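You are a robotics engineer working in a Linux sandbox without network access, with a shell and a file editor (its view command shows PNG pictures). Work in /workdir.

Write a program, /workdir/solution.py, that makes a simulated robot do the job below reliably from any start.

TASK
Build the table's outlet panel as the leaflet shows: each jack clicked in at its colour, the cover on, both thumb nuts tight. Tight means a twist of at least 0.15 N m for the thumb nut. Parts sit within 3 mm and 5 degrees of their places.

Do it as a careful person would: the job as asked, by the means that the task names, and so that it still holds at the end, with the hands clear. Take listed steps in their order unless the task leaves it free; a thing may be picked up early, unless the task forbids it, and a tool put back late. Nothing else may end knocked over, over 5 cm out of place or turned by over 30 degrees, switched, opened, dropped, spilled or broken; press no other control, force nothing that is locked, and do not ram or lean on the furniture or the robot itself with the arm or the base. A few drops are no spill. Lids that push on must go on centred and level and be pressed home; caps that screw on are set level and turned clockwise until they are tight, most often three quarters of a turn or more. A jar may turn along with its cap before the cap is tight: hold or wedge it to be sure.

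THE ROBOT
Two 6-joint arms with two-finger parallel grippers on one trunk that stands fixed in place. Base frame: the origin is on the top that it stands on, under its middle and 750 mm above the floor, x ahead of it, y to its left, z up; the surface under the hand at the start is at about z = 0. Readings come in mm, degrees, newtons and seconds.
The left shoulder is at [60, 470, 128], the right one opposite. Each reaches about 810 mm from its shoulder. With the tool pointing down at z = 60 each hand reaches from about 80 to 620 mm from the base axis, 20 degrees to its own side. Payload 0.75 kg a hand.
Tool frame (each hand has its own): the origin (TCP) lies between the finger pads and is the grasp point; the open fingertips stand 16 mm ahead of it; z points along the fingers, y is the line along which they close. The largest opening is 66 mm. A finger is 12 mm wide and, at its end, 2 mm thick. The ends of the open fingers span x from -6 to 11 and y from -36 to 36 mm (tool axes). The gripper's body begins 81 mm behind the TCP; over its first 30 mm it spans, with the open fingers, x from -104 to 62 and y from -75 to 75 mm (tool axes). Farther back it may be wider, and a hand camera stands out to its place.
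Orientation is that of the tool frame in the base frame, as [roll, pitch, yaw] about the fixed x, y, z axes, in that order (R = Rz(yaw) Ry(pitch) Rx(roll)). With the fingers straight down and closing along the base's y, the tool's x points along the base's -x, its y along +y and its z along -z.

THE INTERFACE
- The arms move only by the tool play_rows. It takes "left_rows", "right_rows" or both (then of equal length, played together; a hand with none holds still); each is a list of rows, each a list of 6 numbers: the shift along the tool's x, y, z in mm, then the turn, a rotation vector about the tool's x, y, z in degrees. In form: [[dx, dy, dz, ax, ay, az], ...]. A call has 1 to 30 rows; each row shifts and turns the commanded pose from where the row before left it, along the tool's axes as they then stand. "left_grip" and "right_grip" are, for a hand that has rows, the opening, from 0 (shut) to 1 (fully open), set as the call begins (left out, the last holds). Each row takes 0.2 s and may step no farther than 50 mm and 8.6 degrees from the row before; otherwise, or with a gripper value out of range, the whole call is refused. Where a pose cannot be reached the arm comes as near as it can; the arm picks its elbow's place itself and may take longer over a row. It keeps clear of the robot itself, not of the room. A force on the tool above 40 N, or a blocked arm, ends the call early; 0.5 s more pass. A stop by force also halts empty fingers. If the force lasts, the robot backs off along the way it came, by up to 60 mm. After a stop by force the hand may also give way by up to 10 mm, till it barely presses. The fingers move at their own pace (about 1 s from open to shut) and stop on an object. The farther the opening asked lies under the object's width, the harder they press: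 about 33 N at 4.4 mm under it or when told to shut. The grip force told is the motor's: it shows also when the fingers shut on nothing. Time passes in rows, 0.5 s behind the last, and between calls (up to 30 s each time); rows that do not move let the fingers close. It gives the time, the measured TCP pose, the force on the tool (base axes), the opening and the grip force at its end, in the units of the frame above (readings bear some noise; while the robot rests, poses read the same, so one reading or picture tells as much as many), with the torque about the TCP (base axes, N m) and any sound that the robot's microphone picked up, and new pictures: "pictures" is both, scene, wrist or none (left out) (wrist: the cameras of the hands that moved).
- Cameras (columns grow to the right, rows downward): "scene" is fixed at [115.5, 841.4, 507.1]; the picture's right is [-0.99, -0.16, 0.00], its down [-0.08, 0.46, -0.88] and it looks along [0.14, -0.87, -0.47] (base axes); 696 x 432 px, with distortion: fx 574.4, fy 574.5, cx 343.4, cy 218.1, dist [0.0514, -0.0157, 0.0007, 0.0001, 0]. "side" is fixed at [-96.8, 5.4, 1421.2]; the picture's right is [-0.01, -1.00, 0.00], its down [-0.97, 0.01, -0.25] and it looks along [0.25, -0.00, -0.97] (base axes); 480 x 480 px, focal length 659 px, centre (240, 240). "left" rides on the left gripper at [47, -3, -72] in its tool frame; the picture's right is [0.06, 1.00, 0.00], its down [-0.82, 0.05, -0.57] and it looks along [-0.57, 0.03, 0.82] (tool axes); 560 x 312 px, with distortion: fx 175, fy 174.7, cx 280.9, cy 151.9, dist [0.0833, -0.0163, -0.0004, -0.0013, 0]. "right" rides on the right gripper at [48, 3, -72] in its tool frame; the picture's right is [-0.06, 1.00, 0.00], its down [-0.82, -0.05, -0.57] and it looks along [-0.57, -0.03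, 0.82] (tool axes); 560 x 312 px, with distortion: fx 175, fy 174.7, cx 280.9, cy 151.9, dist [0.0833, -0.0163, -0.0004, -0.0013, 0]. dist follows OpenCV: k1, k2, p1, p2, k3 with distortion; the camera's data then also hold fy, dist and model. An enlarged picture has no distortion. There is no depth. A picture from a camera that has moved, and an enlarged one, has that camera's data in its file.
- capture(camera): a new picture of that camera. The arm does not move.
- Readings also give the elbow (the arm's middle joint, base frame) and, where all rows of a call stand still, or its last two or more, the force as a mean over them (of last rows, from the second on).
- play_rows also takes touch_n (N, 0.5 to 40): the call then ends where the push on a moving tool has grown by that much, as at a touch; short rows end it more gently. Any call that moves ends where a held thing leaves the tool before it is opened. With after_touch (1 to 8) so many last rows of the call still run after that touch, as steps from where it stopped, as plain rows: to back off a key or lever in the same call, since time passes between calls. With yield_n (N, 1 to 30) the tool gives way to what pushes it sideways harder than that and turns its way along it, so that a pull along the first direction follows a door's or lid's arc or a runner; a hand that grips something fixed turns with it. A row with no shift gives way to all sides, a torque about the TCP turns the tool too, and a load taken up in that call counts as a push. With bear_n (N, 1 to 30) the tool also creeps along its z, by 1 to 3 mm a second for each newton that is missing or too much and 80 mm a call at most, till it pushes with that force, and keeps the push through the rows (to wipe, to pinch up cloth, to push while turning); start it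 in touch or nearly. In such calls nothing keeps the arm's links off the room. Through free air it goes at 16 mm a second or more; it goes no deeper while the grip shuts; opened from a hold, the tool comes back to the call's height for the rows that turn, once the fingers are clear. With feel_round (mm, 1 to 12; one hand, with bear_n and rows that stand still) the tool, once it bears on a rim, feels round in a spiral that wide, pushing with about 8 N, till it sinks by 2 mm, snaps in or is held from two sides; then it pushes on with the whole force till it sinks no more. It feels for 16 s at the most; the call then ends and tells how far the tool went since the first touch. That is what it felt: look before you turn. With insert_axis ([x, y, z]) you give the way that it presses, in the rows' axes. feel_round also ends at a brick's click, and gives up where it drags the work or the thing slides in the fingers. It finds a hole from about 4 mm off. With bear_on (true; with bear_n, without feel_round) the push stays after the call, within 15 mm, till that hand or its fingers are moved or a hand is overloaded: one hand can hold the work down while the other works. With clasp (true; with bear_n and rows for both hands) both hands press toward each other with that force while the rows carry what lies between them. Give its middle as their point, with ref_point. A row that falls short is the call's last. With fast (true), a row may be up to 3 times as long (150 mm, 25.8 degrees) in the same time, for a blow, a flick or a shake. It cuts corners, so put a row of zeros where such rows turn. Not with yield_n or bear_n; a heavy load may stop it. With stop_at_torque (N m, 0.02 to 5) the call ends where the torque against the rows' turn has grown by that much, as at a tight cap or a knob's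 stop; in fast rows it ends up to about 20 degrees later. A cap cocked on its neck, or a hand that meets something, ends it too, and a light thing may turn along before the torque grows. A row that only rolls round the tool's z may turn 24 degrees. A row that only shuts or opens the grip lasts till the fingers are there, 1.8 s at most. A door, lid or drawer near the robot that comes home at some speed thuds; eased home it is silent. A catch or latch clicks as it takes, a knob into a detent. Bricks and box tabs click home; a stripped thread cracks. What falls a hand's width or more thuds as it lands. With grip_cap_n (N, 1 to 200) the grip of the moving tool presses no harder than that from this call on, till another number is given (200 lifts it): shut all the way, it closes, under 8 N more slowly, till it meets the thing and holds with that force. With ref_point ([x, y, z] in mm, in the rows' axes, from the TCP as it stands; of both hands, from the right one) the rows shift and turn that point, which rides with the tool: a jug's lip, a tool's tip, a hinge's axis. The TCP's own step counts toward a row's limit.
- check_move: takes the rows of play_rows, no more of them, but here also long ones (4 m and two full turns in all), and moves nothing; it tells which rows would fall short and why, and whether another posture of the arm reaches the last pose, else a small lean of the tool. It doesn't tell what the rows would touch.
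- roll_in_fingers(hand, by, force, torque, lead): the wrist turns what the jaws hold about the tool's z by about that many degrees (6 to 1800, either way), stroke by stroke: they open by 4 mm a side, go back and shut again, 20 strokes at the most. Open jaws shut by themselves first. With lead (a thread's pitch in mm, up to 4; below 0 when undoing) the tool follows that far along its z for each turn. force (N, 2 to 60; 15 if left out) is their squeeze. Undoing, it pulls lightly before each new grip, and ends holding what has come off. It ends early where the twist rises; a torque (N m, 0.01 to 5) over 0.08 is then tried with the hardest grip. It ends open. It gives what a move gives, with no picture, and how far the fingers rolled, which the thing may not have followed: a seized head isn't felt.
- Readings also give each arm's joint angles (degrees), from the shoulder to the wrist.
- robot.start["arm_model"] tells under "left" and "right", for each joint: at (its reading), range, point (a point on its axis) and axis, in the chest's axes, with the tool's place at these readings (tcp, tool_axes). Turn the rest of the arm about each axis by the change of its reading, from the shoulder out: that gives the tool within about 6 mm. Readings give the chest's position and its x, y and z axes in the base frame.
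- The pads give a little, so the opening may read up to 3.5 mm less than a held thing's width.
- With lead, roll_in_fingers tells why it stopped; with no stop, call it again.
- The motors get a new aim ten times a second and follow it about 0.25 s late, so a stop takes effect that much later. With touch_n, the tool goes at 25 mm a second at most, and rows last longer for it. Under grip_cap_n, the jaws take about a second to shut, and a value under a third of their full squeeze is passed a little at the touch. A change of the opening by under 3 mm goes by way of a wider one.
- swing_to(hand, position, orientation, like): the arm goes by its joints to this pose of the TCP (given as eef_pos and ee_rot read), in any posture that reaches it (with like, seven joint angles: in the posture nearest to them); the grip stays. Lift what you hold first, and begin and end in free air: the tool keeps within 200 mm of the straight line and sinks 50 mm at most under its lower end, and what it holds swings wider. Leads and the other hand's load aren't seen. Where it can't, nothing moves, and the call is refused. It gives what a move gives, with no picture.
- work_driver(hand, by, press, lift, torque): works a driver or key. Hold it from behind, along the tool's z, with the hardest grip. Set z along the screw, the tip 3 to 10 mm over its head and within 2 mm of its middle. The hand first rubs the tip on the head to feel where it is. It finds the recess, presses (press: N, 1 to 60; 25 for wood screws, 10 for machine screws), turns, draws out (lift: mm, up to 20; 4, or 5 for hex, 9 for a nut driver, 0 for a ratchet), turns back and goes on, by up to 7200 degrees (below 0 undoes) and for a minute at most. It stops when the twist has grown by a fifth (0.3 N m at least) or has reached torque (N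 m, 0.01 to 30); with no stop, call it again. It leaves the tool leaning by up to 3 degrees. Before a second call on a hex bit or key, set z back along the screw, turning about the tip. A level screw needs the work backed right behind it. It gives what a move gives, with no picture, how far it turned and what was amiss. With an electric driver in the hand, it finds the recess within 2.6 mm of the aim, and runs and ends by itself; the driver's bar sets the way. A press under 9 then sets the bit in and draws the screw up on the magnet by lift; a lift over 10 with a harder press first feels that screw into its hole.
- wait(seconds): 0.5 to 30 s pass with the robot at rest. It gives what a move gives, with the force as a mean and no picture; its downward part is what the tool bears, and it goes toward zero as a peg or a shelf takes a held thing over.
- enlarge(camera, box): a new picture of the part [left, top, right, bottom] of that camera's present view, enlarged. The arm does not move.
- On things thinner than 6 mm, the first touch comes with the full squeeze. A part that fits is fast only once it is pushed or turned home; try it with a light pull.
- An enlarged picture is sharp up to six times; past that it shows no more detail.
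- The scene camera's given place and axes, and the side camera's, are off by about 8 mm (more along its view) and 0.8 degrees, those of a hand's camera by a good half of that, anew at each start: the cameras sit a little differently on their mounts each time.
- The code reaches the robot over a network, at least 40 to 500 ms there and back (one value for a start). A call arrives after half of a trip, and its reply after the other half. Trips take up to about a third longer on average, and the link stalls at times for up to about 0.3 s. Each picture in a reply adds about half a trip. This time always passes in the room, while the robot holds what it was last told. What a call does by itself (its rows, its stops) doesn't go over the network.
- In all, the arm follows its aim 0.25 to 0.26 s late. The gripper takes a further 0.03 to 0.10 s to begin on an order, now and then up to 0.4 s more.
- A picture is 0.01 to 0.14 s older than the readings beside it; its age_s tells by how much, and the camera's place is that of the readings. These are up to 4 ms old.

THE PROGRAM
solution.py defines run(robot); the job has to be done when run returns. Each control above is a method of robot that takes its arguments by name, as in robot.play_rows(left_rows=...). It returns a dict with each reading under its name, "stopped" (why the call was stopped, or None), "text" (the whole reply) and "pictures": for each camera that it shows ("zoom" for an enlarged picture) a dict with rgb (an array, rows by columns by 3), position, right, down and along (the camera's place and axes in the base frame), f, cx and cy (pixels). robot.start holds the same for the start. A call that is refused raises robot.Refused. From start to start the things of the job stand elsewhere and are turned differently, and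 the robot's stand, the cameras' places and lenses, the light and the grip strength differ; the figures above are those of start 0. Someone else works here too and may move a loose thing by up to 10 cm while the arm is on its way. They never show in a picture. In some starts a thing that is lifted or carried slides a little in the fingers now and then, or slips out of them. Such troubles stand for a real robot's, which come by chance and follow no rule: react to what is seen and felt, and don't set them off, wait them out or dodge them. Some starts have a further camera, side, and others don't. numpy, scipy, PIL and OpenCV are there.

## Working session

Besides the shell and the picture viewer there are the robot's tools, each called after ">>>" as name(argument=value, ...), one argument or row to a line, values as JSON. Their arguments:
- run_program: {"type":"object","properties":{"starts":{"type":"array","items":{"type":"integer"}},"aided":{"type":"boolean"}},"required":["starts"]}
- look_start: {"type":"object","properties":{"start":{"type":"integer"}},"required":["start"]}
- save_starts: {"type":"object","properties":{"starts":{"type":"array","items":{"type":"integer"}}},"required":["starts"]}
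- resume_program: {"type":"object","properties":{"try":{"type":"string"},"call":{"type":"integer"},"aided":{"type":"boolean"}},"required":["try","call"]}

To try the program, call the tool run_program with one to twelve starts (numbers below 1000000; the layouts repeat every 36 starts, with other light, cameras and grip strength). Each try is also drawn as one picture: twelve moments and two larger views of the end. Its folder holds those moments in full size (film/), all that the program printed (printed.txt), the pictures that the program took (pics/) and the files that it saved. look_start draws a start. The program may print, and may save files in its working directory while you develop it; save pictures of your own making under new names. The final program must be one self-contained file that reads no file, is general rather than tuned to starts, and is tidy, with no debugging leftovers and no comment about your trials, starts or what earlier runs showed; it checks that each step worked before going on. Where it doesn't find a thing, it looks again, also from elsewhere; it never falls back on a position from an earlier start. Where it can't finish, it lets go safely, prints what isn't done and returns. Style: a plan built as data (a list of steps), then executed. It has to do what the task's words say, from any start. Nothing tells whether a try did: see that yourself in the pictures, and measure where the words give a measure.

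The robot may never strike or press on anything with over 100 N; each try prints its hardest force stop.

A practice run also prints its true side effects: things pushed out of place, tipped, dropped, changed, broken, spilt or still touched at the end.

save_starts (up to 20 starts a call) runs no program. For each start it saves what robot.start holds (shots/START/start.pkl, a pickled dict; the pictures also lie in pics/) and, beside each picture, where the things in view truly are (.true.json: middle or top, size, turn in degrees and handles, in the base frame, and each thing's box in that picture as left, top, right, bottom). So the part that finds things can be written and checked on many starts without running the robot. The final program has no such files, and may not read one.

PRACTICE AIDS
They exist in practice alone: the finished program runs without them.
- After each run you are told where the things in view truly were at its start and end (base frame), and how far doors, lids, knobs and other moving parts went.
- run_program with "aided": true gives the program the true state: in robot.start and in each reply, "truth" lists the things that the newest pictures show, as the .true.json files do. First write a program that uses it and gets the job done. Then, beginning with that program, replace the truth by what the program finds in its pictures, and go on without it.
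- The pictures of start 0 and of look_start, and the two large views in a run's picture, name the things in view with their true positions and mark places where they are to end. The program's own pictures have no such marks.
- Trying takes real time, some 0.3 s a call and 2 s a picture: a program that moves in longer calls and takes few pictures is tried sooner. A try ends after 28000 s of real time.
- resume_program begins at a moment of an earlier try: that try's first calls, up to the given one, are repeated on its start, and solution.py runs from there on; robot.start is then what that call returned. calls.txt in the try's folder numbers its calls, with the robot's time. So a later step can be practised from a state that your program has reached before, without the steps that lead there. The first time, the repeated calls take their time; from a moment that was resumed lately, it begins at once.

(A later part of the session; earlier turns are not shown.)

```bash
cd /workdir; cat src/k_fit.py src/z_plan.py
```

```text
# ---------------------------------------------------------------- fitting the parts

NUT_TORQUE, NUT_PITCH, NUT_SINK, NUT_GRIP, ROLL_RANGE = 0.22, 1.0, 4.7, 5.5, 155.0
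NUDGES = np.array(list(product(np.linspace(-2, 2, 21), repeat=2)))


def bell(offsets, width):
    return np.exp(-0.5 * norm(offsets / width) ** 2)


class Fitter(Handler):
    """The actions of the plan. Each takes a thing, the base that it goes on, and its seat in the base's frame."""

    def sight(self, view, base, shift=1.0):
        """Measures where the panel lies in the frame of the arm that took this view."""
        below = apply(inv(self.chassis.T), self.busy.tool[:3, 3]) * (1, 1, 0)
        spread = spread_of((shift, shift, 1.5), (0.3, 0.3, shift / 4), below)
        shape, others = self.chassis.shape, self.around(view, self.chassis)
        if any(thing.name == "cover" and (thing.fitted or thing is self.held) for thing in self.things):
            shape, others = self.panel(), self.around(view, self.chassis, *(t for t in self.things if t.fitted))
        T, found, _ = fit(view, shape, levelled(self.chassis.T), spread, others, searches=2 + (shift > 2))
        note("  chassis", "%.2f" % found, step_of(inv(levelled(self.chassis.T)) @ T))
        if found < 0.4:
            raise Trouble("the chassis is not where it was")
        self.shift_panel(T)
        if base is not self.chassis:
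            spread = spread_of((0.6, 0.6, 0.2), (0.2, 0.2, 0.7))
            T, found, _ = fit(view, base.shape, base.T, spread, self.around(view, base), searches=1)
            note("  base", "%.2f" % found, step_of(inv(base.T) @ T))
            base.T = T if found > 0.4 else base.T

    def offset(self, goal):
        """The held thing's pose in the frame of its goal."""
        return inv(goal) @ self.busy.tool @ inv(self.hold)

    def miss(self, goal):
        """How far the held thing's foot is at most from lying over its goal."""
        size = self.held.shape.size * (self.held.name != "nut")
        corners = np.array([(x, y, 0) for x in (-0.5, 0.5) for y in (-0.5, 0.5)]) * size
        note("  miss", step_of(self.offset(goal)))
        return abs(apply(self.offset(goal), corners) - corners)[:, :2].max()

    def line_up(self, base, seat, height, far, least, guided):
        """Brings the held thing this high over its seat, or, guided by a stud, without leaving that.

        Tells whether the pictures show it there."""
        arm, kind = self.busy, KINDS[self.held.name]
        run, run_up = (6, 0) if guided else (max(24, kind.clear + 5 - height), RUN_UP)
        for attempt in range(7):
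            arm.settle_on(raised(base.T @ seat @ self.hold, height), run, run_up=run_up)
            view = arm.picture()
            if self.feel_hold(view.together_with(far)) < least:
                return False
            self.sight(view, base)
            if self.miss(base.T @ seat) < (0.65 if height < 40 else 0.9) + 0.15 * attempt:
                return True
        return False

    def sinks(self, goal, gates):
        """Lowers the held thing gate by gate, so that it never bears hard on a rim; tells whether it passed all."""
        arm = self.busy
        for aim, limit in gates:
            arm.move(raised(goal @ self.hold, aim), 3)
            if arm.opening < self.grasp.width / 2:
                raise Trouble(f"the {self.held.name} left the fingers")
            if self.offset(goal)[2, 3] > limit:
                return False
        return True

    def goes_in(self, base, aim):
        """One try at the way in: whether the held thing got home, or None if it could not be lined up."""
        kind = KINDS[self.held.name]
        far, near, clearest = self.hover(base.T @ aim, kind.clear + 8)
        if clearest < 0.5:
            return None
        self.sight(near, base, 2.5)
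        for stage, (height, gates) in enumerate(kind.stages):
            if not self.line_up(base, aim, height, far, max(clearest - 0.25, 0.5) * (stage == 0), stage > 0):
                return None
            if not self.sinks(base.T @ aim, gates):
                return False
        return True

    def lower_into(self, base, seat, holds=lambda: True):
        """Brings the held thing down into its seat; after a miss it aims where the way in most likely is."""
        arm, name, play = self.busy, self.held.name, KINDS[self.held.name].play
        odds, blind = bell(NUDGES @ levelled(self.hold)[:2, :2], (0.8, 0.5)), 0
        for _ in range(9):
            nudge = play * NUDGES[(bell(NUDGES[:, None] - NUDGES, 0.5) @ odds).argmax()]
            home = self.goes_in(base, seat @ pose((*nudge, 0)))
            note("down", name, nudge, step_of(self.offset(base.T @ seat)), arm.reply[arm.hand + "_force"], home)
            if home is not None:
                odds *= 1 - 0.9 * bell(NUDGES - self.offset(base.T @ seat)[:2, 3] / play, 0.5)
            if home and holds():
                return
            arm.must(arm.lift())
            blind += home is None
            if blind == 3:
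                break
        raise Trouble(f"the {name} does not go in")

    def check_seat(self, thing, base, seat):
        """Marks the thing as fitted if a picture shows it in its seat."""
        view, thing.T = self.busy.picture(), base.T @ seat
        self.sight(view, base, 2.5)
        thing.T = base.T @ seat
        self.expect(view, thing, 2.5, 2)
        off = step_of(inv(base.T @ seat) @ thing.T)
        note("SEATED", thing.name, off)
        if norm(off[:2]) > 2 or abs(off[2]) > 2.8 or norm(off[3:]) > 4.5:
            raise Trouble(f"the {thing.name} is not in its seat")
        thing.T, thing.fitted = base.T @ seat, True

    def insert(self, thing, base, seat):
        seat = self.fetch(thing, base, seat)
        self.lower_into(base, seat)
        self.let_go()
        self.check_seat(thing, base, seat)

    def push_until_click(self, T):
        """Leads the tool ever farther beyond T, so that it pushes ever harder; tells whether a click was heard."""
        arm = self.busy
        for beyond in (0, 5, 10):
            if "snap" in arm.heard or arm.move(raised(T, -beyond), 3):
                break
            note("push", beyond, step_of(inv(T) @ arm.tool)[:3], arm.reply[arm.hand + "_force"], arm.heard)
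        return "snap" in arm.heard

    def press(self, thing, base, seat):
        """Presses on a jack's top with both fingertips; tells whether it clicked."""
        top, options = raised(seat, thing.shape.size[2]), []
        for arm, heading, tilt in product(self.arms, (0, 180), range(-30, 31, 5)):
            hold = holding(heading, tilt, np.zeros(3))
            lowest = min((apply(hold, (FINGER_X + x, 0, FINGER_TIP)) for x in (-5, 5)), key=lambda p: p[2])
            T = top @ pose(-lowest * (0.7 if tilt else 0, 0, 1)) @ hold
            options.append((posture(arm, base.T @ T) + abs(tilt) / 3 + 5 * (arm is not self.busy), arm, T))
        _, arm, T = min(options, key=lambda option: option[0])
        note("PRESS")
        self.use(arm)
        arm.travel(arm.joints_for(raised(base.T @ T, 40)), opening=10.6)
        self.sight(arm.picture(), self.chassis, 2.5)
        for _ in range(2):
            arm.settle_on(raised(base.T @ T, 12), 20)
        arm.heard = ""
        clicked = self.push_until_click(raised(base.T @ T, -4))
        arm.must(arm.lift())
        arm.hold_still(3, opening=30)
        return clicked

    def click_in(self, thing, base, seat):
        seat = self.fetch(thing, base, seat)
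        self.busy.heard = ""
        self.lower_into(base, seat)
        thing.T, thing.fitted = base.T @ seat, self.push_until_click(raised(base.T @ seat @ self.hold, -4))
        self.let_go()
        if not (thing.fitted or self.press(thing, base, seat) or self.press(thing, base, seat)):
            raise Trouble(f"the {thing.name} did not click in")
        thing.T, thing.fitted = base.T @ seat, True

    def twist(self):
        """Turns the held nut clockwise through the wrist's range; tells whether it resisted as a tight one does."""
        arm = self.busy
        stopped = arm.follow((np.r_[arm.wish[:5], ROLL_RANGE], 40), stop_at_torque=NUT_TORQUE)
        note("twist", arm.q[5], step_of(inv(self.chassis.T @ flat(np.sign(apply(inv(self.chassis.T), arm.tool[:3, 3])[0]) * STUD_X, 0, COVER_TOP)) @ arm.tool @ pose((0, 0, FINGER_TIP)))[:3], arm.reply[arm.hand + "_force"], arm.reply[arm.hand + "_ft_torque"][2] * 100, (stopped or "")[:60])
        return "torque" in stopped if stopped else arm.reply[arm.hand + "_ft_torque"][2] > NUT_TORQUE

    def pull(self):
        """Leads the tool a little way up; returns the force that holds it back, the joints' friction included."""
        arm = self.busy
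        arm.follow((arm.joints_for(raised(arm.tool, 10), arm.q[5]), 3))
        return -arm.hold_still(3)[arm.hand + "_mean force"][2]

    def start_nut(self, thing, base, seat):
        """Sets a nut on its stud and gives it a first turn, until a light pull shows that the thread has taken it."""
        start = self.fetch(thing, base, raised(seat, STUD_TOP - COVER_TOP - NUT_SINK))
        arm = self.busy
        start = start @ flat(0, 0, 0, arm.joints_for(base.T @ start @ self.hold)[5] + ROLL_RANGE)
        self.hover(base.T @ start, 20)
        friction = self.pull()

        def holds():
            arm.move(raised(arm.tool_at(arm.wish), -3), 3)
            self.twist()
            wander = norm(self.offset(base.T @ start)[:2, 3])
            drag = self.pull() - friction
            note("THREAD", wander, drag, friction)
            if wander < 3.5 and drag > 3.5:
                return True
            arm.follow((np.r_[arm.joints_for(raised(arm.tool, 1))[:5], -ROLL_RANGE - 14], 40))
            return False

        self.lower_into(base, start, holds)
        thing.T, thing.fitted = raised(base.T @ start, -NUT_PITCH), True
        self.let_go()

    def regrip(self, thing, base, seat):
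        """Takes the nut on its stud anew, with the wrist turned back; returns how high it stands above its seat."""
        arm = self.busy
        hold = holding(0, 0, (0, 0, NUT_GRIP)) @ pose((FINGER_X, 0, 0))
        hold = flat(0, 0, 0, arm.joints_for(base.T @ seat @ hold)[5] + ROLL_RANGE) @ hold
        arm.travel(arm.joints_for(raised(base.T @ seat @ hold, 50), -ROLL_RANGE), opening=36)
        for attempt in range(4):
            arm.settle_on(raised(base.T @ seat @ hold, 18), 20)
            view = arm.picture()
            self.sight(view, base, 1 if attempt else 3)
            miss = step_of(inv(raised(base.T @ seat @ hold, 18)) @ arm.tool)
            if norm(miss[:2]) < 1:
                break
        T, found, _ = fit(view, thing.shape, thing.T, spread_of((0.3, 0.3, 2), 0.3))
        height = (inv(base.T @ seat) @ T)[2, 3]
        note("regrip", attempt, miss[:3], "%.2f" % found, height)
        if found < 0.4:
            thing.fitted = False
            raise Trouble("the nut is not on its stud")
        arm.must(arm.move(base.T @ seat @ hold, 4))
        arm.hold_still(1, opening=0)
        arm.hold_still(1)
        thing.T = raised(base.T @ seat, max(height - NUT_PITCH, 0))
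        self.held, self.grasp = thing, Grasp(arm, hold, thing.shape.size[0], 36, 0)
        return height

    def tighten(self, thing, base, seat):
        """Turns a started nut stroke by stroke, until it is down and has stopped two strokes running."""
        self.use(min(self.arms, key=lambda arm: arm.bearing((base.T @ seat)[:3, 3])[1]))
        stops = 0
        for _ in range(14):
            height = self.regrip(thing, base, seat)
            stops = stops + 1 if self.twist() and height < 3.5 else 0
            self.let_go()
            if stops == 2:
                thing.T = base.T @ seat
                return
        raise Trouble("the nut does not get tight")

    def part_for(self, name, place):
        """The part of that name that already sits at this place, or else a loose one."""
        for _ in range(2):
            named = [thing for thing in self.things if thing.name == name]
            for thing in sorted(named, key=lambda t: not t.fitted):
                if not thing.fitted or norm(thing.T[:2, 3] - place[:2, 3]) < 10:
                    return thing
            self.search(name)

    def recover(self, thing):
        """Frees the hand after a trouble, and finds the panel and the thing again."""
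        self.free_hand()
        self.find_panel()
        if thing in self.things and not thing.fitted:
            view = self.look_at(thing.middle, 200, slant=15)
            if not (view and self.relocate(view, thing, 4, 4)):
                self.things.remove(thing)
                self.search(thing.name, thing.middle)

    def screw_on(self, thing, base, seat):
        if not thing.fitted:
            self.start_nut(thing, base, seat)
        self.tighten(thing, base, seat)

    def carry_out(self, action, part, base, seat):
        base, thing = next(thing for thing in [self.chassis] + self.things if thing.name == base), None
        for self.tries in range(7):
            try:
                if self.tries:
                    self.recover(thing)
                thing = self.part_for(part, base.T @ flat(*seat))
                return None if thing.fitted and action is not Fitter.screw_on else action(self, thing, base, flat(*seat))
            except (Trouble, self.robot.Refused) as trouble:
                print(f"Trouble: {trouble}.")
                note("TROUBLE", trouble)
        raise Trouble(f"the {part} could not be fitted")
# ---------------------------------------------------------------- the plan

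Step = namedtuple("Step", "action part base seat")
PLAN = [
    Step(Fitter.insert, "barrier", "chassis", (0, 0, BAY_FLOOR)),
    Step(Fitter.insert, "mains", "chassis", (-124.4, 0, BAY_FLOOR)),
    Step(Fitter.insert, "mains", "chassis", (-76.9, 0, BAY_FLOOR)),
    Step(Fitter.insert, "fuse", "chassis", (-40.65, 0, BAY_FLOOR)),
    Step(Fitter.insert, "charger", "chassis", (-15.65, 0, BAY_FLOOR)),
    Step(Fitter.insert, "video", "chassis", (15.65, 0, BAY_FLOOR)),
    Step(Fitter.insert, "blank", "chassis", (135.65, 0, BAY_FLOOR)),
    Step(Fitter.insert, "white carrier", "chassis", (51.9, 0, BAY_FLOOR)),
    Step(Fitter.insert, "black carrier", "chassis", (99.4, 0, BAY_FLOOR)),
    Step(Fitter.click_in, "red jack", "white carrier", (-PORT_X, PORT_Y, PORT_FLOOR)),
    Step(Fitter.click_in, "yellow jack", "white carrier", (PORT_X, PORT_Y, PORT_FLOOR)),
    Step(Fitter.click_in, "blue jack", "black carrier", (-PORT_X, PORT_Y, PORT_FLOOR)),
    Step(Fitter.click_in, "green jack", "black carrier", (PORT_X, PORT_Y, PORT_FLOOR)),
    Step(Fitter.insert, "end block", "chassis", (STUD_X, 0, BAY_FLOOR)),
    Step(Fitter.insert, "end block", "chassis", (-STUD_X, 0, BAY_FLOOR)),
    Step(Fitter.insert, "cover", "chassis", (0, 0, COVER_FOOT)),
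    Step(Fitter.screw_on, "nut", "chassis", (STUD_X, 0, COVER_TOP)),
    Step(Fitter.screw_on, "nut", "chassis", (-STUD_X, 0, COVER_TOP)),
]
```

>>> run_program(
  starts=[0,1,2,3,4,5],
)

```text
start 0: the program ran to its end; ended at 2149 s after 1237 calls; force stops 0; side effects: none; picture: runs/020_start0/film.png
truly, at the start (base frame, mm): outlet chassis middle [400.0, -20.0, 27.0], turned -90.0 degrees; mains module middle [543.0, 322.0, 18.0], turned -81.0 degrees; jack carrier middle [387.0, 261.0, 23.0], turned 64.0 degrees; video module middle [452.0, 313.0, 23.0], turned -106.0 degrees; jack carrier middle [139.0, 112.0, 18.0], turned 36.0 degrees; fuse module middle [163.0, 190.0, 18.0], turned 130.0 degrees; mains module middle [515.0, 40.0, 18.0], turned -129.0 degrees; blank module middle [218.0, 239.0, 18.0], turned -10.0 degrees; charger module middle [222.0, 321.0, 18.0], turned 55.0 degrees; barrier middle [300.0, 230.0, 21.0], turned -90.0 degrees; end block middle [245.0, -172.0, 16.0], turned 2.0 degrees; end block middle [470.0, -350.0, 21.0], turned -68.0 degrees; outlet cover middle [303.0, -12.0, 12.0], turned -90.0 degrees; data jack middle [300.0, -351.0, 18.0], turned -90.0 degrees; data jack middle [272.0, -262.0, 18.0], turned -147.0 degrees; data jack middle [217.0, -386.0, 13.0], turned 95.0 degrees
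truly, at the end (base frame, mm): outlet chassis middle [394.0, -20.0, 27.0], turned -90.0 degrees; mains module middle [395.0, 105.0, 26.0], turned 90.0 degrees; jack carrier middle [394.0, -71.0, 26.0], turned -90.0 degrees; video module middle [394.0, -36.0, 26.0], turned -90.0 degrees; jack carrier middle [393.0, -119.0, 26.0], turned -90.0 degrees; fuse module middle [394.0, 20.0, 26.0], turned -90.0 degrees; mains module middle [395.0, 57.0, 26.0], turned -90.0 degrees; blank module middle [393.0, -155.0, 26.0], turned 90.0 degrees; charger module middle [394.0, -5.0, 26.0], turned 90.0 degrees; barrier middle [393.0, -20.0, 24.0], turned -90.0 degrees; end block middle [395.0, 148.0, 24.0], turned -90.0 degrees; end block middle [393.0, -188.0, 24.0], turned 89.0 degrees; outlet cover middle [394.0, -20.0, 31.0], turned -90.0 degrees; data jack middle [397.0, -60.0, 40.0], turned -91.0 degrees; data jack middle [397.0, -82.0, 40.0], turned 89.0 degrees; data jack middle [396.0, -108.0, 40.0], turned -91.0 degrees
t 2149.2 2353 328

start 1: the program ran to its end; ended at 1798 s after 1040 calls; force stops 0; side effects: none; picture: runs/020_start1/film.png
truly, at the start (base frame, mm): outlet chassis middle [430.0, -27.0, 27.0], turned -82.0 degrees; mains module middle [453.0, 347.0, 23.0], turned 22.0 degrees; jack carrier middle [527.0, 248.0, 18.0], turned 90.0 degrees; video module middle [552.0, 353.0, 18.0], turned 28.0 degrees; jack carrier middle [368.0, 357.0, 23.0], turned 34.0 degrees; fuse module middle [156.0, 217.0, 18.0], turned -96.0 degrees; mains module middle [380.0, 230.0, 23.0], turned -90.0 degrees; blank module middle [290.0, 350.0, 23.0], turned 92.0 degrees; charger module middle [162.0, 158.0, 18.0], turned -51.0 degrees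; barrier middle [300.0, 230.0, 21.0], turned -90.0 degrees; end block middle [432.0, -260.0, 21.0], turned -76.0 degrees; end block middle [324.0, -465.0, 16.0], turned 154.0 degrees; outlet cover middle [290.0, -11.0, 12.0], turned -93.0 degrees; data jack middle [189.0, -244.0, 13.0], turned -30.0 degrees; data jack middle [271.0, -251.0, 18.0], turned -49.0 degrees; data jack middle [127.0, -317.0, 13.0], turned -74.0 degrees
truly, at the end (base frame, mm): outlet chassis middle [424.0, -27.0, 27.0], turned -82.0 degrees; mains module middle [413.0, 48.0, 26.0], turned 98.0 degrees; jack carrier middle [430.0, -79.0, 26.0], turned -82.0 degrees; video module middle [426.0, -43.0, 26.0], turned -82.0 degrees; jack carrier middle [437.0, -126.0, 26.0], turned -83.0 degrees; fuse module middle [418.0, 13.0, 26.0], turned -82.0 degrees; mains module middle [407.0, 95.0, 26.0], turned 98.0 degrees; blank module middle [441.0, -161.0, 26.0], turned -83.0 degrees; charger module middle [421.0, -12.0, 26.0], turned -82.0 degrees; barrier middle [423.0, -27.0, 24.0], turned -82.0 degrees; end block middle [446.0, -194.0, 24.0], turned 97.0 degrees; end block middle [401.0, 139.0, 24.0], turned -82.0 degrees; outlet cover middle [424.0, -28.0, 31.0], turned 98.0 degrees; data jack middle [432.0, -67.0, 40.0], turned -82.0 degrees; data jack middle [435.0, -89.0, 40.0], turned -82.0 degrees; data jack middle [438.0, -114.0, 40.0], turned -83.0 degrees
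t 1797.8 2011 283

start 2: the program ran to its end; ended at 1976 s after 1251 calls; force stops 0; side effects: outlet cover is still touched; picture: runs/020_start2/film.png
truly, at the start (base frame, mm): outlet chassis middle [390.0, -30.0, 27.0], turned -86.0 degrees; mains module middle [433.0, 357.0, 23.0], turned -89.0 degrees; jack carrier middle [559.0, 349.0, 18.0], turned 27.0 degrees; video module middle [485.0, 55.0, 18.0], turned -161.0 degrees; jack carrier middle [344.0, 320.0, 23.0], turned 89.0 degrees; fuse module middle [461.0, 290.0, 23.0], turned -145.0 degrees; mains module middle [210.0, 100.0, 18.0], turned 71.0 degrees; blank module middle [191.0, 349.0, 18.0], turned -137.0 degrees; charger module middle [198.0, 234.0, 18.0], turned 96.0 degrees; barrier middle [300.0, 230.0, 21.0], turned -90.0 degrees; end block middle [191.0, -347.0, 16.0], turned 0.0 degrees; end block middle [463.0, -276.0, 21.0], turned -112.0 degrees; outlet cover middle [284.0, -15.0, 12.0], turned -91.0 degrees; data jack middle [274.0, -407.0, 18.0], turned -161.0 degrees; data jack middle [126.0, -155.0, 13.0], turned 179.0 degrees; data jack middle [209.0, -404.0, 13.0], turned 73.0 degrees
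truly, at the end (base frame, mm): outlet chassis middle [387.0, -32.0, 27.0], turned -87.0 degrees; mains module middle [381.0, 92.0, 26.0], turned 93.0 degrees; jack carrier middle [391.0, -84.0, 26.0], turned -87.0 degrees; video module middle [388.0, -47.0, 26.0], turned 93.0 degrees; jack carrier middle [393.0, -130.0, 26.0], turned -87.0 degrees; fuse module middle [385.0, 9.0, 26.0], turned -87.0 degrees; mains module middle [383.0, 45.0, 26.0], turned -87.0 degrees; blank module middle [395.0, -166.0, 26.0], turned 93.0 degrees; charger module middle [387.0, -16.0, 26.0], turned -87.0 degrees; barrier middle [388.0, -31.0, 24.0], turned -87.0 degrees; end block middle [378.0, 136.0, 24.0], turned 93.0 degrees; end block middle [397.0, -199.0, 24.0], turned 93.0 degrees; outlet cover middle [387.0, -32.0, 31.0], turned 93.0 degrees; data jack middle [393.0, -72.0, 40.0], turned -85.0 degrees; data jack middle [394.0, -94.0, 40.0], turned 94.0 degrees; data jack middle [395.0, -119.0, 40.0], turned -87.0 degrees
Trouble: the barrier is not in its seat.
Trouble: the barrier is not in its seat.
Trouble: the video does not go in.
Trouble: the nut is not on its stud.
Trouble: the fingers met something beside the nut.
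Trouble: the nut is not where it was expected.
Trouble: the fingers met something beside the nut.
Trouble: the fingers met something beside the nut.
Trouble: the fingers met something beside the nut.
Trouble: the fingers met something beside the nut.
Traceback (most recent call last):
  File "solution.py", line 1796, in run
    b.carry_out(*PLAN[i]); dump(b,i)
    ~~~~~~~~~~~^^^^^^^^^^
  File "solution.py", line 1717, in carry_out
    raise Trouble(f"the {part} could not be fitted")
<run_path>.Trouble: the nut could not be fitted

t 1975.7 2241 377

start 3: the program ran to its end; ended at 2327 s after 1089 calls; force stops 0; side effects: none; picture: runs/020_start3/film.png
truly, at the start (base frame, mm): outlet chassis middle [400.0, -70.0, 27.0], turned -90.0 degrees; mains module middle [518.0, 381.0, 18.0], turned 171.0 degrees; jack carrier middle [495.0, 41.0, 18.0], turned 103.0 degrees; video module middle [437.0, 161.0, 23.0], turned 85.0 degrees; jack carrier middle [454.0, 248.0, 23.0], turned 83.0 degrees; fuse module middle [172.0, 110.0, 18.0], turned 104.0 degrees; mains module middle [553.0, 239.0, 18.0], turned -173.0 degrees; blank module middle [272.0, 303.0, 23.0], turned 5.0 degrees; charger module middle [288.0, 229.0, 23.0], turned -93.0 degrees; barrier middle [300.0, 180.0, 21.0], turned -90.0 degrees; end block middle [498.0, -100.0, 16.0], turned -131.0 degrees; end block middle [502.0, -230.0, 16.0], turned 166.0 degrees; outlet cover middle [304.0, -73.0, 12.0], turned -89.0 degrees; data jack middle [104.0, -288.0, 13.0], turned 55.0 degrees; data jack middle [358.0, -319.0, 18.0], turned -84.0 degrees; data jack middle [215.0, -395.0, 13.0], turned -64.0 degrees
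truly, at the end (base frame, mm): outlet chassis middle [394.0, -70.0, 27.0], turned -90.0 degrees; mains module middle [395.0, 54.0, 26.0], turned -90.0 degrees; jack carrier middle [394.0, -122.0, 26.0], turned -90.0 degrees; video module middle [395.0, -86.0, 26.0], turned 90.0 degrees; jack carrier middle [394.0, -169.0, 26.0], turned -90.0 degrees; fuse module middle [395.0, -29.0, 26.0], turned 90.0 degrees; mains module middle [395.0, 7.0, 26.0], turned 90.0 degrees; blank module middle [394.0, -206.0, 26.0], turned -90.0 degrees; charger module middle [395.0, -54.0, 26.0], turned 90.0 degrees; barrier middle [395.0, -70.0, 24.0], turned 90.0 degrees; end block middle [394.0, -238.0, 24.0], turned 90.0 degrees; end block middle [395.0, 98.0, 24.0], turned -90.0 degrees; outlet cover middle [395.0, -70.0, 31.0], turned -90.0 degrees; data jack middle [397.0, -111.0, 40.0], turned -91.0 degrees; data jack middle [397.0, -134.0, 40.0], turned 90.0 degrees; data jack middle [397.0, -158.0, 40.0], turned 89.0 degrees
t 2326.7 2355 314

start 4: the program ran to its end; ended at 2349 s after 1087 calls; force stops 0; side effects: none; picture: runs/020_start4/film.png
truly, at the start (base frame, mm): outlet chassis middle [346.0, -70.0, 27.0], turned -90.0 degrees; mains module middle [506.0, 157.0, 18.0], turned -87.0 degrees; jack carrier middle [391.0, 182.0, 23.0], turned 51.0 degrees; video module middle [468.0, 36.0, 18.0], turned 123.0 degrees; jack carrier middle [419.0, 329.0, 23.0], turned -174.0 degrees; fuse module middle [313.0, 289.0, 23.0], turned -94.0 degrees; mains module middle [92.0, 201.0, 18.0], turned -128.0 degrees; blank module middle [259.0, 218.0, 23.0], turned -79.0 degrees; charger module middle [166.0, 194.0, 18.0], turned 26.0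 degrees; barrier middle [250.0, 180.0, 21.0], turned -90.0 degrees; end block middle [504.0, -459.0, 16.0], turned 107.0 degrees; end block middle [402.0, -522.0, 16.0], turned -86.0 degrees; outlet cover middle [186.0, -70.0, 12.0], turned -111.0 degrees; data jack middle [221.0, -428.0, 18.0], turned -165.0 degrees; data jack middle [160.0, -345.0, 13.0], turned -75.0 degrees; data jack middle [271.0, -548.0, 13.0], turned 118.0 degrees
truly, at the end (base frame, mm): outlet chassis middle [338.0, -71.0, 27.0], turned -91.0 degrees; mains module middle [339.0, 6.0, 26.0], turned -91.0 degrees; jack carrier middle [337.0, -123.0, 26.0], turned -91.0 degrees; video module middle [337.0, -86.0, 26.0], turned 89.0 degrees; jack carrier middle [337.0, -170.0, 26.0], turned -91.0 degrees; fuse module middle [338.0, -30.0, 26.0], turned -91.0 degrees; mains module middle [339.0, 53.0, 26.0], turned 89.0 degrees; blank module middle [336.0, -206.0, 26.0], turned 89.0 degrees; charger module middle [338.0, -55.0, 26.0], turned 89.0 degrees; barrier middle [338.0, -70.0, 24.0], turned 90.0 degrees; end block middle [336.0, -239.0, 24.0], turned -91.0 degrees; end block middle [340.0, 97.0, 24.0], turned 89.0 degrees; outlet cover middle [338.0, -72.0, 31.0], turned 90.0 degrees; data jack middle [340.0, -112.0, 40.0], turned -90.0 degrees; data jack middle [340.0, -134.0, 40.0], turned -90.0 degrees; data jack middle [340.0, -159.0, 40.0], turned -90.0 degrees
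Trouble: the barrier is not in its seat.
t 2348.9 2316 284

start 5: the program ran to its end; ended at 2158 s after 1330 calls; force stops 0; side effects: none; picture: runs/020_start5/film.png
truly, at the start (base frame, mm): outlet chassis middle [430.0, -22.0, 27.0], turned -91.0 degrees; mains module middle [390.0, 299.0, 23.0], turned 34.0 degrees; jack carrier middle [146.0, 255.0, 18.0], turned -69.0 degrees; video module middle [539.0, 351.0, 18.0], turned 5.0 degrees; jack carrier middle [531.0, 482.0, 18.0], turned -167.0 degrees; fuse module middle [470.0, 263.0, 23.0], turned 151.0 degrees; mains module middle [540.0, 281.0, 18.0], turned -7.0 degrees; blank module middle [138.0, 172.0, 18.0], turned 124.0 degrees; charger module middle [278.0, 321.0, 23.0], turned -23.0 degrees; barrier middle [300.0, 230.0, 21.0], turned -90.0 degrees; end block middle [548.0, -289.0, 16.0], turned 32.0 degrees; end block middle [537.0, -398.0, 16.0], turned -173.0 degrees; outlet cover middle [279.0, -11.0, 12.0], turned -97.0 degrees; data jack middle [327.0, -334.0, 18.0], turned 21.0 degrees; data jack middle [211.0, -255.0, 13.0], turned 92.0 degrees; data jack middle [103.0, -282.0, 13.0], turned 44.0 degrees
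truly, at the end (base frame, mm): outlet chassis middle [424.0, -22.0, 27.0], turned -91.0 degrees; mains module middle [426.0, 102.0, 26.0], turned -91.0 degrees; jack carrier middle [424.0, -73.0, 26.0], turned -91.0 degrees; video module middle [425.0, -37.0, 26.0], turned -91.0 degrees; jack carrier middle [423.0, -120.0, 26.0], turned -91.0 degrees; fuse module middle [425.0, 19.0, 26.0], turned -91.0 degrees; mains module middle [426.0, 55.0, 26.0], turned -91.0 degrees; blank module middle [422.0, -157.0, 26.0], turned 89.0 degrees; charger module middle [425.0, -6.0, 26.0], turned 89.0 degrees; barrier middle [425.0, -21.0, 24.0], turned -91.0 degrees; end block middle [427.0, 146.0, 24.0], turned -91.0 degrees; end block middle [422.0, -190.0, 24.0], turned 89.0 degrees; outlet cover middle [425.0, -22.0, 31.0], turned -91.0 degrees; data jack middle [427.0, -62.0, 40.0], turned -91.0 degrees; data jack middle [426.0, -84.0, 40.0], turned -91.0 degrees; data jack middle [426.0, -110.0, 40.0], turned -91.0 degrees
Trouble: the barrier does not go in.
Trouble: the black carrier does not go in.
Trouble: the black carrier does not go in.
t 2158.0 2403 336
```

```bash
cd /workdir; cat src/a_geom.py src/b_models.py src/c_fit.py
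```

```text
from collections import namedtuple
from functools import cached_property
from itertools import product

import cv2
import numpy as np
from scipy.ndimage import gaussian_filter1d
from scipy.optimize import least_squares
from scipy.spatial.transform import Rotation


# ---------------------------------------------------------------- poses (mm, degrees)

def pose(position=(0, 0, 0), rotation=None):
    T = np.eye(4)
    T[:3, 3] = position
    if rotation is not None:
        T[:3, :3] = rotation
    return T


def turn(vector):
    return cv2.Rodrigues(np.radians(np.asarray(vector, float)))[0]


def turn_of(R):
    return Rotation.from_matrix(R).as_rotvec(degrees=True)


def step(six):
    return pose(six[:3], turn(six[3:]))


def step_of(T):
    return np.r_[T[:3, 3], turn_of(T[:3, :3])]


def inv(T):
    return pose(-T[:3, :3].T @ T[:3, 3], T[:3, :3].T)


def apply(T, points):
    return np.asarray(points, float) @ T[:3, :3].T + T[:3, 3]


def flat(x, y, z, yaw=0.0):
    return pose((x, y, z), turn((0, 0, yaw)))


def yaw_of(T):
    return np.degrees(np.arctan2(T[1, 0], T[0, 0]))


def lean_of(T):
    return np.degrees(np.arccos(np.clip(T[2, 2], -1, 1)))


def wrap(angle, period=360.0):
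    return (angle + period / 2) % period - period / 2


def raised(T, height):
    return pose((0, 0, height)) @ T


def levelled(T):
    return flat(*T[:2, 3], 0, yaw_of(T))


def norm(v, axis=-1):
    return np.linalg.norm(v, axis=axis)


# ---------------------------------------------------------------- shapes of the parts
# A part's origin is the middle of its foot; x runs along the panel, y across it, z up.

WHITE, GREY, BLACK, DARK = (200, 200, 195), (150, 153, 155), (42, 44, 48), (10, 10, 10)
RED, YELLOW, BLUE, GREEN = (165, 48, 44), (185, 158, 42), (48, 85, 150), (42, 120, 58)
PURPLE, ORANGE, BRASS = (105, 60, 140), (170, 90, 35), (185, 150, 55)
STEEL, ALUMINIUM, SLATE, TABLE = (150, 152, 155), (185, 192, 200), (85, 90, 95), (125, 122, 115)


def shade(colour, factor):
    return tuple(factor * c for c in colour)


def box(size_x, size_y, z0, z1, colour, x=0.0, y=0.0, disc=False, top=None):
    """A box, an upright cylinder, or a taper whose top is given as (size_x, size_y, x, y)."""
    def ring(sx, sy, mx, my, z):
        return [(mx + i * sx / 2, my + j * sy / 2, z) for i, j in ((-1, -1), (1, -1), (1, 1), (-1, 1))]
    return ring(size_x, size_y, x, y, z0) + ring(*(top or (size_x, size_y, x, y)), z1), colour, disc


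def patch(size_x, size_y, z, colour, x=0.0, y=0.0, disc=False):
    return box(size_x, size_y, z, z + 0.02, colour, x, y, disc)


class Shape:
    """Convex solids, with points along their edges."""

    def __init__(self, solids, spacing=1.0):
        self.corners, self.colour, self.disc = (np.array([s[i] for s in solids]) for i in range(3))
        self.lo, self.hi = self.corners.min(1), self.corners.max(1)
        self.size = self.hi.max(0) - self.lo.min(0)
        self.main_colour = self.colour[(self.hi - self.lo).prod(1).argmax()]
        faces = self.corners[:, [(0, 1, 4), (1, 2, 5), (2, 3, 6), (3, 0, 7), (0, 2, 1), (4, 5, 6)]]
        self.normals = np.cross(faces[:, :, 1] - faces[:, :, 0], faces[:, :, 2] - faces[:, :, 0])
        self.normals /= norm(self.normals)[..., None]
        self.levels = (self.normals * faces[:, :, 0]).sum(-1)
        self.spacing = spacing
        runs = [run for k in range(len(solids)) for run in self._runs(k)]
        self.points, self.tangents = (np.concatenate([r[i] for r in runs]) for i in (0, 1))
        self.run = np.concatenate([np.full(len(r[0]), i) for i, r in enumerate(runs)])

    def _line(self, a, b):
        n = max(1, int(norm(b - a) / self.spacing + 0.37))
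        return a + np.outer((np.arange(n) + 0.5) / n, b - a), np.tile((b - a) / norm(b - a), (n, 1))

    def _runs(self, k):
        corners, lo, hi = self.corners[k], self.lo[k], self.hi[k]
        solid = hi[2] - lo[2] > 0.1
        for first in (4, 0) if solid else (4,):
            if self.disc[k]:
                for a in np.linspace(0, 2 * np.pi, 48, endpoint=False).reshape(16, 3):
                    c, s = np.cos(a), np.sin(a)
                    yield (corners[first:first + 4].mean(0) + np.c_[c, s, 0 * a] * (hi[0] - lo[0]) / 2,
                           np.c_[-s, c, 0 * a])
                continue
            for i in range(4):
                yield self._line(corners[first + i], corners[first + (i + 1) % 4])
                if first == 0:
                    yield self._line(corners[i], corners[i + 4])

    def edges(self, eye):
        """Edge points, their tangents and run numbers, with the cylinders' outlines seen from eye."""
        parts = [(self.points, self.tangents, self.run)]
        for k in np.flatnonzero(self.disc & (self.hi[:, 2] - self.lo[:, 2] > 3)):
            mid, r = (self.lo[k] + self.hi[k])[:2] / 2, (self.hi[k, 0] - self.lo[k, 0]) / 2
            away = eye[:2] - mid
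            if norm(away) > 1.5 * r:
                for sign in (-1, 1):
                    a = np.arctan2(away[1], away[0]) + sign * np.arccos(r / norm(away))
                    foot = mid + r * np.array([np.cos(a), np.sin(a)])
                    p, t = self._line(np.r_[foot, self.lo[k, 2]], np.r_[foot, self.hi[k, 2]])
                    parts.append((p, t, np.full(len(p), self.run[-1] + len(parts))))
        return (np.concatenate([p[i] for p in parts]) for i in range(3))

    def cast(self, eye, rays, up):
        """For each ray: how far it is to the first surface, and the colour expected there under light from above."""
        slope = (self.normals.transpose(1, 0, 2) @ rays.T).astype(np.float32) + 1e-9
        t = (self.levels - self.normals @ eye).T[..., None].astype(np.float32) / slope
        near, far = np.where(slope < 0, t, -np.inf), np.where(slope > 0, t, np.inf)
        for k in np.flatnonzero(self.disc):
            off = eye[:2] - (self.lo[k] + self.hi[k])[:2] / 2
            a, b = (rays[:, :2] ** 2).sum(1), rays[:, :2] @ off
            root = b ** 2 - a * (off @ off - ((self.hi[k, 0] - self.lo[k, 0]) / 2) ** 2)
            half = np.sqrt(np.maximum(root, 0))
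            near[:4, k], far[:4, k] = np.where(root > 0, (-b - half) / a, np.inf), (half - b) / a
        enter = near.max(0)
        enter[(enter > far.min(0)) | (enter < 0)] = np.inf
        first, each = enter.argmin(0), np.arange(len(rays))
        lit = self.normals[first, near[:, first, each].argmax(0)] @ up > 0.8
        return enter[first, each], self.colour[first] * np.where(lit, 1.0, 0.55)[:, None]


MODULE_TOP, SHOULDER, BAY_FLOOR, BAY_TOP, STUD_TOP = 36.5, 32.0, 8.0, 19.7, 54.0
FINGER_TIP, FINGER_X = 16.0, 3.5
STUD_X, PORT_X, PORT_Y, PORT_FLOOR, COVER_FOOT, COVER_TOP = 168.45, 11.0, 2.95, 19.0, 19.5, 42.8


def block(size_x, size_y, height, colour):
    """A box with a chamfered foot."""
    return [box(size_x - 2, size_y - 2, 0, 1, shade(colour, 0.6), top=(size_x, size_y, 0, 0)),
            box(size_x, size_y, 1, height, colour)]


def module(width, colour, *marks):
    return Shape(block(width, 42, SHOULDER, colour) + [box(width, 37.2, SHOULDER, MODULE_TOP, colour)]
                 + [patch(sx, sy, MODULE_TOP + 0.01 * k, *rest) for k, (sx, sy, *rest) in enumerate(marks)])


def carrier(colour, left, right):
    ports = [(16.2, 18.3, shade(colour, 0.45), x, PORT_Y) for x in (-PORT_X, PORT_X)]
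    return module(45, colour, *ports, (16, 7, left, -PORT_X, -12.9), (16, 7, right, PORT_X, -12.9))


def jack(colour):
    return Shape(block(15, 17, 26, colour) + [patch(11.9, 8.3, 26, tuple(0.25 * np.array(colour) + (25, 22, 8)))], 0.7)


def chassis():
    ribs = [box(1.4, 43.3, BAY_FLOOR, BAY_TOP, SLATE, x)
            for x in (-100.7, -53.15, -28.15, -3.18, 3.18, 28.15, 75.65, 123.15)]
    solids = [box(374.5, 91.6, 0, BAY_FLOOR + 0.4, shade(SLATE, 0.85))] + ribs
    for s, colour in ((-1, (190, 75, 70)), (1, (60, 120, 185))):
        solids += [box(374.6, 3.85, BAY_FLOOR, BAY_TOP, SLATE, 0, s * 23.575),
                   box(5.4, 43.3, BAY_FLOOR, BAY_TOP, SLATE, s * 150.1),
                   box(3.3, 43.3, BAY_FLOOR, BAY_TOP, SLATE, s * 185.65),
                   box(6, 6, BAY_FLOOR, STUD_TOP - 0.8, STEEL, s * STUD_X, disc=True),
                   patch(4.2, 4.2, STUD_TOP + 0.2, ALUMINIUM, s * STUD_X, disc=True),
                   patch(146.1, 12, BAY_FLOOR + 0.45, colour, s * 77.15, -35.93)]
    return Shape(solids, 2.0)


def cover():
    solids, top = [], COVER_TOP - COVER_FOOT
    for s in (-1, 1):
        solids += [box(374.4, 5.85, top - 3, top, ALUMINIUM, 0, s * 22.575),
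                   box(374.4, 3.85, 0, top - 3, ALUMINIUM, 0, s * 23.575),
                   box(38.8, 39.3, top - 3, top, ALUMINIUM, s * 167.8),
                   box(3.3, 43.3, 0, top - 3, ALUMINIUM, s * 185.55),
                   patch(8.1, 8.1, top, shade(ALUMINIUM, 0.3), s * STUD_X, disc=True)]
    return Shape(solids, 2.0)


def fingers(opening, whole=True):
    """The two fingers in the tool's frame: their tapered ends, and if whole their knuckles too."""
    solids = []
    for s in (-1, 1):
        solids.append(box(28.9, 13.3, -24, FINGER_TIP, DARK, FINGER_X, s * (opening / 2 + 8.85),
                          top=(10.2, 1.2, FINGER_X, s * (opening / 2 + 0.6))))
        if whole:
            solids.append(box(46, 20, -55, -24, DARK, FINGER_X, s * (opening / 2 + 13),
                              top=(32, 18, FINGER_X, s * (opening / 2 + 11))))
    shape = Shape(solids)
    ends = shape.points[:, 2] > -19.5
    shape.points, shape.tangents, shape.run = shape.points[ends], shape.tangents[ends], shape.run[ends]
    return shape


HOLDER = Shape([box(23, 54, 0, 9.45, TABLE)])
SHAPES = {
    "chassis": chassis(),
    "cover": cover(),
    "mains": module(45, WHITE, (33.5, 33.5, shade(WHITE, 0.75), 0, 0, True)),
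    "white carrier": carrier(WHITE, RED, YELLOW),
    "black carrier": carrier(BLACK, BLUE, GREEN),
    "fuse": module(22.4, RED, (15, 15, shade(SLATE, 0.7), 0, 0, True)),
    "video": module(22.4, PURPLE, (6.3, 15.4, DARK)),
    "end block": Shape(block(29.8, 41.8, 32, BLACK) + [patch(9.2, 9.2, 32, DARK, disc=True)]),
    "charger": module(22.4, BLACK, *[(13.5, 6.1, DARK, 0, y) for y in (-8.1, 8.1)],
                      *[(10.5, 2.2, GREY, 0, y) for y in (-8.1, 8.1)]),
    "barrier": Shape([box(4, 41.8, 0.4, 9.5, ORANGE), box(4, 41.8, 9.5, 31.2, ORANGE),
                      box(4, 41.8, 31.2, 32, ORANGE, top=(2.4, 40.2, 0, 0))]),
    "nut": Shape([box(14, 14, 0, 3.5, shade(BRASS, 0.8), disc=True), box(24.1, 24.1, 3.5, 14.5, BRASS, disc=True),
                  patch(7.4, 7.4, 14.5, (30, 25, 15), disc=True)]),
    "red jack": jack(RED),
    "yellow jack": jack(YELLOW),
    "blue jack": jack(BLUE),
    "green jack": jack(GREEN),
    "blank": module(22.4, GREY),
}
# ---------------------------------------------------------------- fitting shapes to a picture

def log_colour(rgb):
    return np.log(np.asarray(rgb, np.float32) + 12)


class View:
    """An undistorted picture, the camera's pose, and the fingers that stand in it."""

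    def __init__(self, picture, camera, fingers=()):
        self.picture, self.rgb = picture, picture["rgb"]
        self.smooth = cv2.GaussianBlur(self.rgb.astype(np.float32), (0, 0), 0.5)
        self.layers = [self.smooth]
        self.f, self.centre = picture["f"], np.array([picture["cx"], picture["cy"]]) - 0.5
        self.camera = camera
        self.free = np.zeros(self.rgb.shape[:2], np.uint8)
        self.free[2:-2, 2:-2] = 1
        self.fingers, self.clear = list(fingers), self.free.copy()
        for shape, T in self.fingers:
            for corners in apply(T, shape.corners):
                cv2.fillConvexPoly(self.clear, cv2.convexHull(self.pixels(corners).astype(np.int32)), 0)
        self.clear = cv2.erode(self.clear, np.ones((5, 5), np.uint8))

    @cached_property
    def even(self):
        """The picture with its light made like that of the table's colour."""
        some = self.smooth[self.clear > 0][::37]
        plain = some[np.ptp(log_colour(some), axis=1) < 0.35].mean(1)
        return self.smooth * np.mean(TABLE) / (np.percentile(plain, 65) if len(plain) > 100 else 100)

    @cached_property
    def roughness(self):
        grey = cv2.GaussianBlur(log_colour(self.smooth).mean(2), (0, 0), 0.8)
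        return np.hypot(*np.gradient(grey))

    def together_with(self, other):
        """A view with only the edges that both show at the same place: those of a thing in the fingers."""
        both = View(self.picture, self.camera, self.fingers)
        both.layers.append(other.smooth)
        return both

    def pixels(self, points):
        p = apply(inv(self.camera), points)
        return self.centre + self.f * p[..., :2] / np.maximum(p[..., 2:], 1.0)

    def rays(self, pixels):
        d = np.concatenate([(pixels - self.centre) / self.f, np.ones(pixels.shape[:-1] + (1,))], -1)
        return d @ self.camera[:3, :3].T

    def on_plane(self, pixels, z):
        rays, eye = self.rays(np.asarray(pixels, float)), self.camera[:3, 3]
        return eye + rays * (z - eye[2]) / np.minimum(rays[..., 2:], -1e-3)

    def shows(self, pixels, held=False):
        return self.sample(self.free if held else self.clear, pixels, cv2.INTER_NEAREST, cv2.BORDER_CONSTANT) > 0

    @staticmethod
    def sample(image, pixels, how=cv2.INTER_LINEAR, border=cv2.BORDER_REPLICATE):
        grid = np.clip(pixels, -1e4, 1e4).astype(np.float32).reshape(len(pixels), -1, 2)
        out = cv2.remap(image, grid, None, how, borderMode=border)
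        return out.reshape(pixels.shape[:-1] + image.shape[2:])

    def cast(self, bodies, pixels):
        rays = self.rays(pixels)
        depth, colour = np.full(len(rays), np.inf), np.tile(np.array(TABLE, float), (len(rays), 1))
        for shape, T in bodies:
            d, c = shape.cast(apply(inv(T), self.camera[:3, 3]), rays @ T[:3, :3], T[2, :3])
            colour[d < depth], depth = c[d < depth], np.minimum(d, depth)
        return depth, colour


class Edges:
    """Short stretches of a shape's visible edges, and how edge-like the picture is across each."""
    GRID = 0.5

    def __init__(self, view, shape, T, others, reach):
        points, tangents, run = shape.edges(apply(inv(T), view.camera[:3, 3]))
        world = apply(T, points)
        uv = view.pixels(world)
        depth = (world - view.camera[:3, 3]) @ view.camera[:3, 2]
        held = len(view.layers) > 1
        keep = np.flatnonzero(view.shows(uv, held) & (depth > 20))
        self.count = 0
        if len(keep) < 8:
            return
        bodies = [(shape, T)] + list(others) + (view.fingers if held else [])
        keep = keep[view.cast(bodies, uv[keep])[0] > depth[keep] - 0.4]
        along = view.pixels(world[keep] + 0.1 * tangents[keep] @ T[:3, :3].T) - uv[keep]
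        length = norm(along) * 10 * shape.spacing
        normal = along[:, ::-1] * (1, -1) / (norm(along)[:, None] + 1e-9)
        sides = [view.cast(bodies, uv[keep] + s * normal) for s in (-0.6, 0.6)]
        contrast = log_colour(sides[1][1]) - log_colour(sides[0][1])
        backdrop = np.isinf(sides[0][0]) | np.isinf(sides[1][0])
        real = ((norm(contrast) > 0.05) | backdrop) & (length > 0.3 * shape.spacing * view.f / depth[keep])
        if real.sum() < 8:
            return
        keep, length, normal, contrast, backdrop = (a[real] for a in (keep, length, normal, contrast, backdrop))
        key = run[keep] * 10000 + (np.cumsum(length) / 14).astype(int)
        firsts = np.flatnonzero(np.diff(key, prepend=-1))
        members = np.diff(firsts, append=len(key))

        def mean(values):
            return np.add.reduceat(values, firsts) / members.reshape((-1,) + (1,) * (values.ndim - 1))

        self.offsets = np.arange(-np.ceil(reach) - 2, np.ceil(reach) + 2.01, self.GRID)
        across = uv[keep, None] + self.offsets[None, :, None] * normal[:, None]
        contrast, backdrop = mean(contrast), mean(backdrop * 1.0) > 0
        sure = norm(contrast) > np.where(backdrop, np.inf if held else 0.9, 0.5)
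        self.strength = np.inf
        for layer in view.layers:
            profile = mean(view.sample(layer, across, cv2.INTER_CUBIC))
            level = gaussian_filter1d(profile, 8 / self.GRID, axis=1, mode="nearest") if reach > 2 else profile.mean(1)[:, None]
            slope = np.gradient(profile, self.GRID, axis=1) / (level + 12)
            signed = np.einsum("gkc,gc->gk", slope, contrast / (norm(contrast)[:, None] + 1e-9))
            strength = np.where(sure[:, None], np.maximum(signed, -0.15 * signed), 0.7 * norm(slope))
            self.strength = np.minimum(self.strength, strength)
        self.strength *= mean(view.shows(across, held) * 1.0) > 0.7
        self.weight = np.minimum(mean(length) * members / 14, 1.0) * np.where(sure | (backdrop & held), 1.0, 0.5)
        self.pixels_per_mm = view.f / np.median(depth[keep])
        moves = [(view.pixels(apply(T @ step(0.01 * e), points[keep])) - uv[keep]) * 100 for e in np.eye(6)]
        self.jacobian = mean(np.stack([(m * normal).sum(1) for m in moves], 1))
        self.uv, self.normal, self.points = mean(uv[keep]), mean(normal), mean(points[keep])
        self.count = len(members)

    def search(self, mean, spread, rng):
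        """The move of the shape, drawn from a prior, under which its edges lie best on the picture's."""
        good = self.strength / (self.strength + 0.06)
        good = np.maximum(good - 0.7 * gaussian_filter1d(good, 6 / self.GRID, axis=1), 0)
        rows, whiten = np.arange(self.count, dtype=np.float32), np.linalg.inv(spread)
        best, cloud = mean[None], mean + rng.standard_normal((1500, 6)) @ spread.T
        for blur in self.offsets[-1] * np.array([0.12, 0.08, 0.05, 0.03, 0.02, 0.01]):
            blur = max(blur, 0.4)
            smooth = gaussian_filter1d(good, blur / self.GRID, axis=1, output=np.float32)
            cloud = np.vstack([best, cloud])
            at = np.float32(cloud / self.GRID) @ np.float32(self.jacobian.T) - np.float32(self.offsets[0] / self.GRID)
            value = cv2.remap(smooth, at, np.tile(rows, (len(at), 1)), cv2.INTER_NEAREST) @ self.weight / self.weight.sum()
            value -= 0.002 * (((cloud - mean) @ whiten.T) ** 2).sum(1)
            best = cloud[np.argsort(-value)[:25]]
            info = self.jacobian.T @ self.jacobian / self.count / (1.2 * blur) ** 2 * 6 + 2 * whiten.T @ whiten
            cloud = np.repeat(best, 40, 0) + rng.standard_normal((1000, 6)) @ np.linalg.inv(np.linalg.cholesky(info))
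        return best[0]

    def peaks(self):
        """Where the nearest clear edge lies across each stretch, and how far it is to be trusted."""
        at = (self.strength * np.exp(-0.5 * (self.offsets / (0.5 * self.offsets[-1])) ** 2))[:, 2:-2].argmax(1) + 2
        rows = np.arange(self.count)
        at += np.argmax([self.strength[rows, at + k] for k in (-1, 0, 1)], 0) - 1
        a, b, c = (self.strength[rows, at + k] for k in (-1, 0, 1))
        shift = self.offsets[at] + self.GRID * np.clip(0.5 * (a - c) / np.minimum(a - 2 * b + c, -1e-9), -1, 1)
        return shift, (b >= a) * (b >= c) * b ** 2 / (b ** 2 + 0.035 ** 2)


def spread_of(shift, angle, pivot=(0, 0, 0)):
    """The square root of a prior's covariance, for turns about a pivot in the part's own axes."""
    spread = np.diag(np.r_[np.broadcast_to(shift, 3), np.broadcast_to(angle, 3)].astype(float))
    spread[:3, 3:] = np.cross(pivot, np.radians(spread[3:, 3:])).T
    return spread


def fit(view, shape, prior, spread, others=(), searches=2):
    """Returns the shape's pose in the view, the share of its edges that were found, and the pose's information."""
    T, rng, whiten = prior, np.random.default_rng(0), np.linalg.inv(spread)
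    for k in range(searches):
        probe = Edges(view, shape, T, others, 1)
        if probe.count < 4:
            return prior, 0.0, np.zeros((6, 6))
        narrow = spread * 0.4 ** k
        reach = np.clip(2.5 * np.percentile(norm(probe.jacobian @ narrow), 80), 4, 60)
        T = T @ step(Edges(view, shape, T, others, reach).search(np.zeros(6), narrow, rng))
    for reach in (2, 1, 1):
        edges = Edges(view, shape, T, others, reach)
        if edges.count < 4:
            return prior, 0.0, np.zeros((6, 6))
        shift, trust = edges.peaks()
        J, move, drift = edges.jacobian, np.zeros(6), step_of(inv(prior) @ T)
        for scale in (1.5, 1.0, 0.7, 0.7):
            w = edges.weight * trust / (1 + ((shift - J @ move) / scale) ** 2) ** 2 / 0.7 ** 2
            info = J.T @ (J * w[:, None])
            move = np.linalg.solve(info + whiten.T @ whiten, J.T @ (w * shift) - whiten.T @ whiten @ drift)
        T = T @ step(move)
    found = (edges.weight * trust * (abs(shift - J @ move) < max(1.1, 0.45 * edges.pixels_per_mm))).sum() / edges.weight.sum()
    return T, found, info
```

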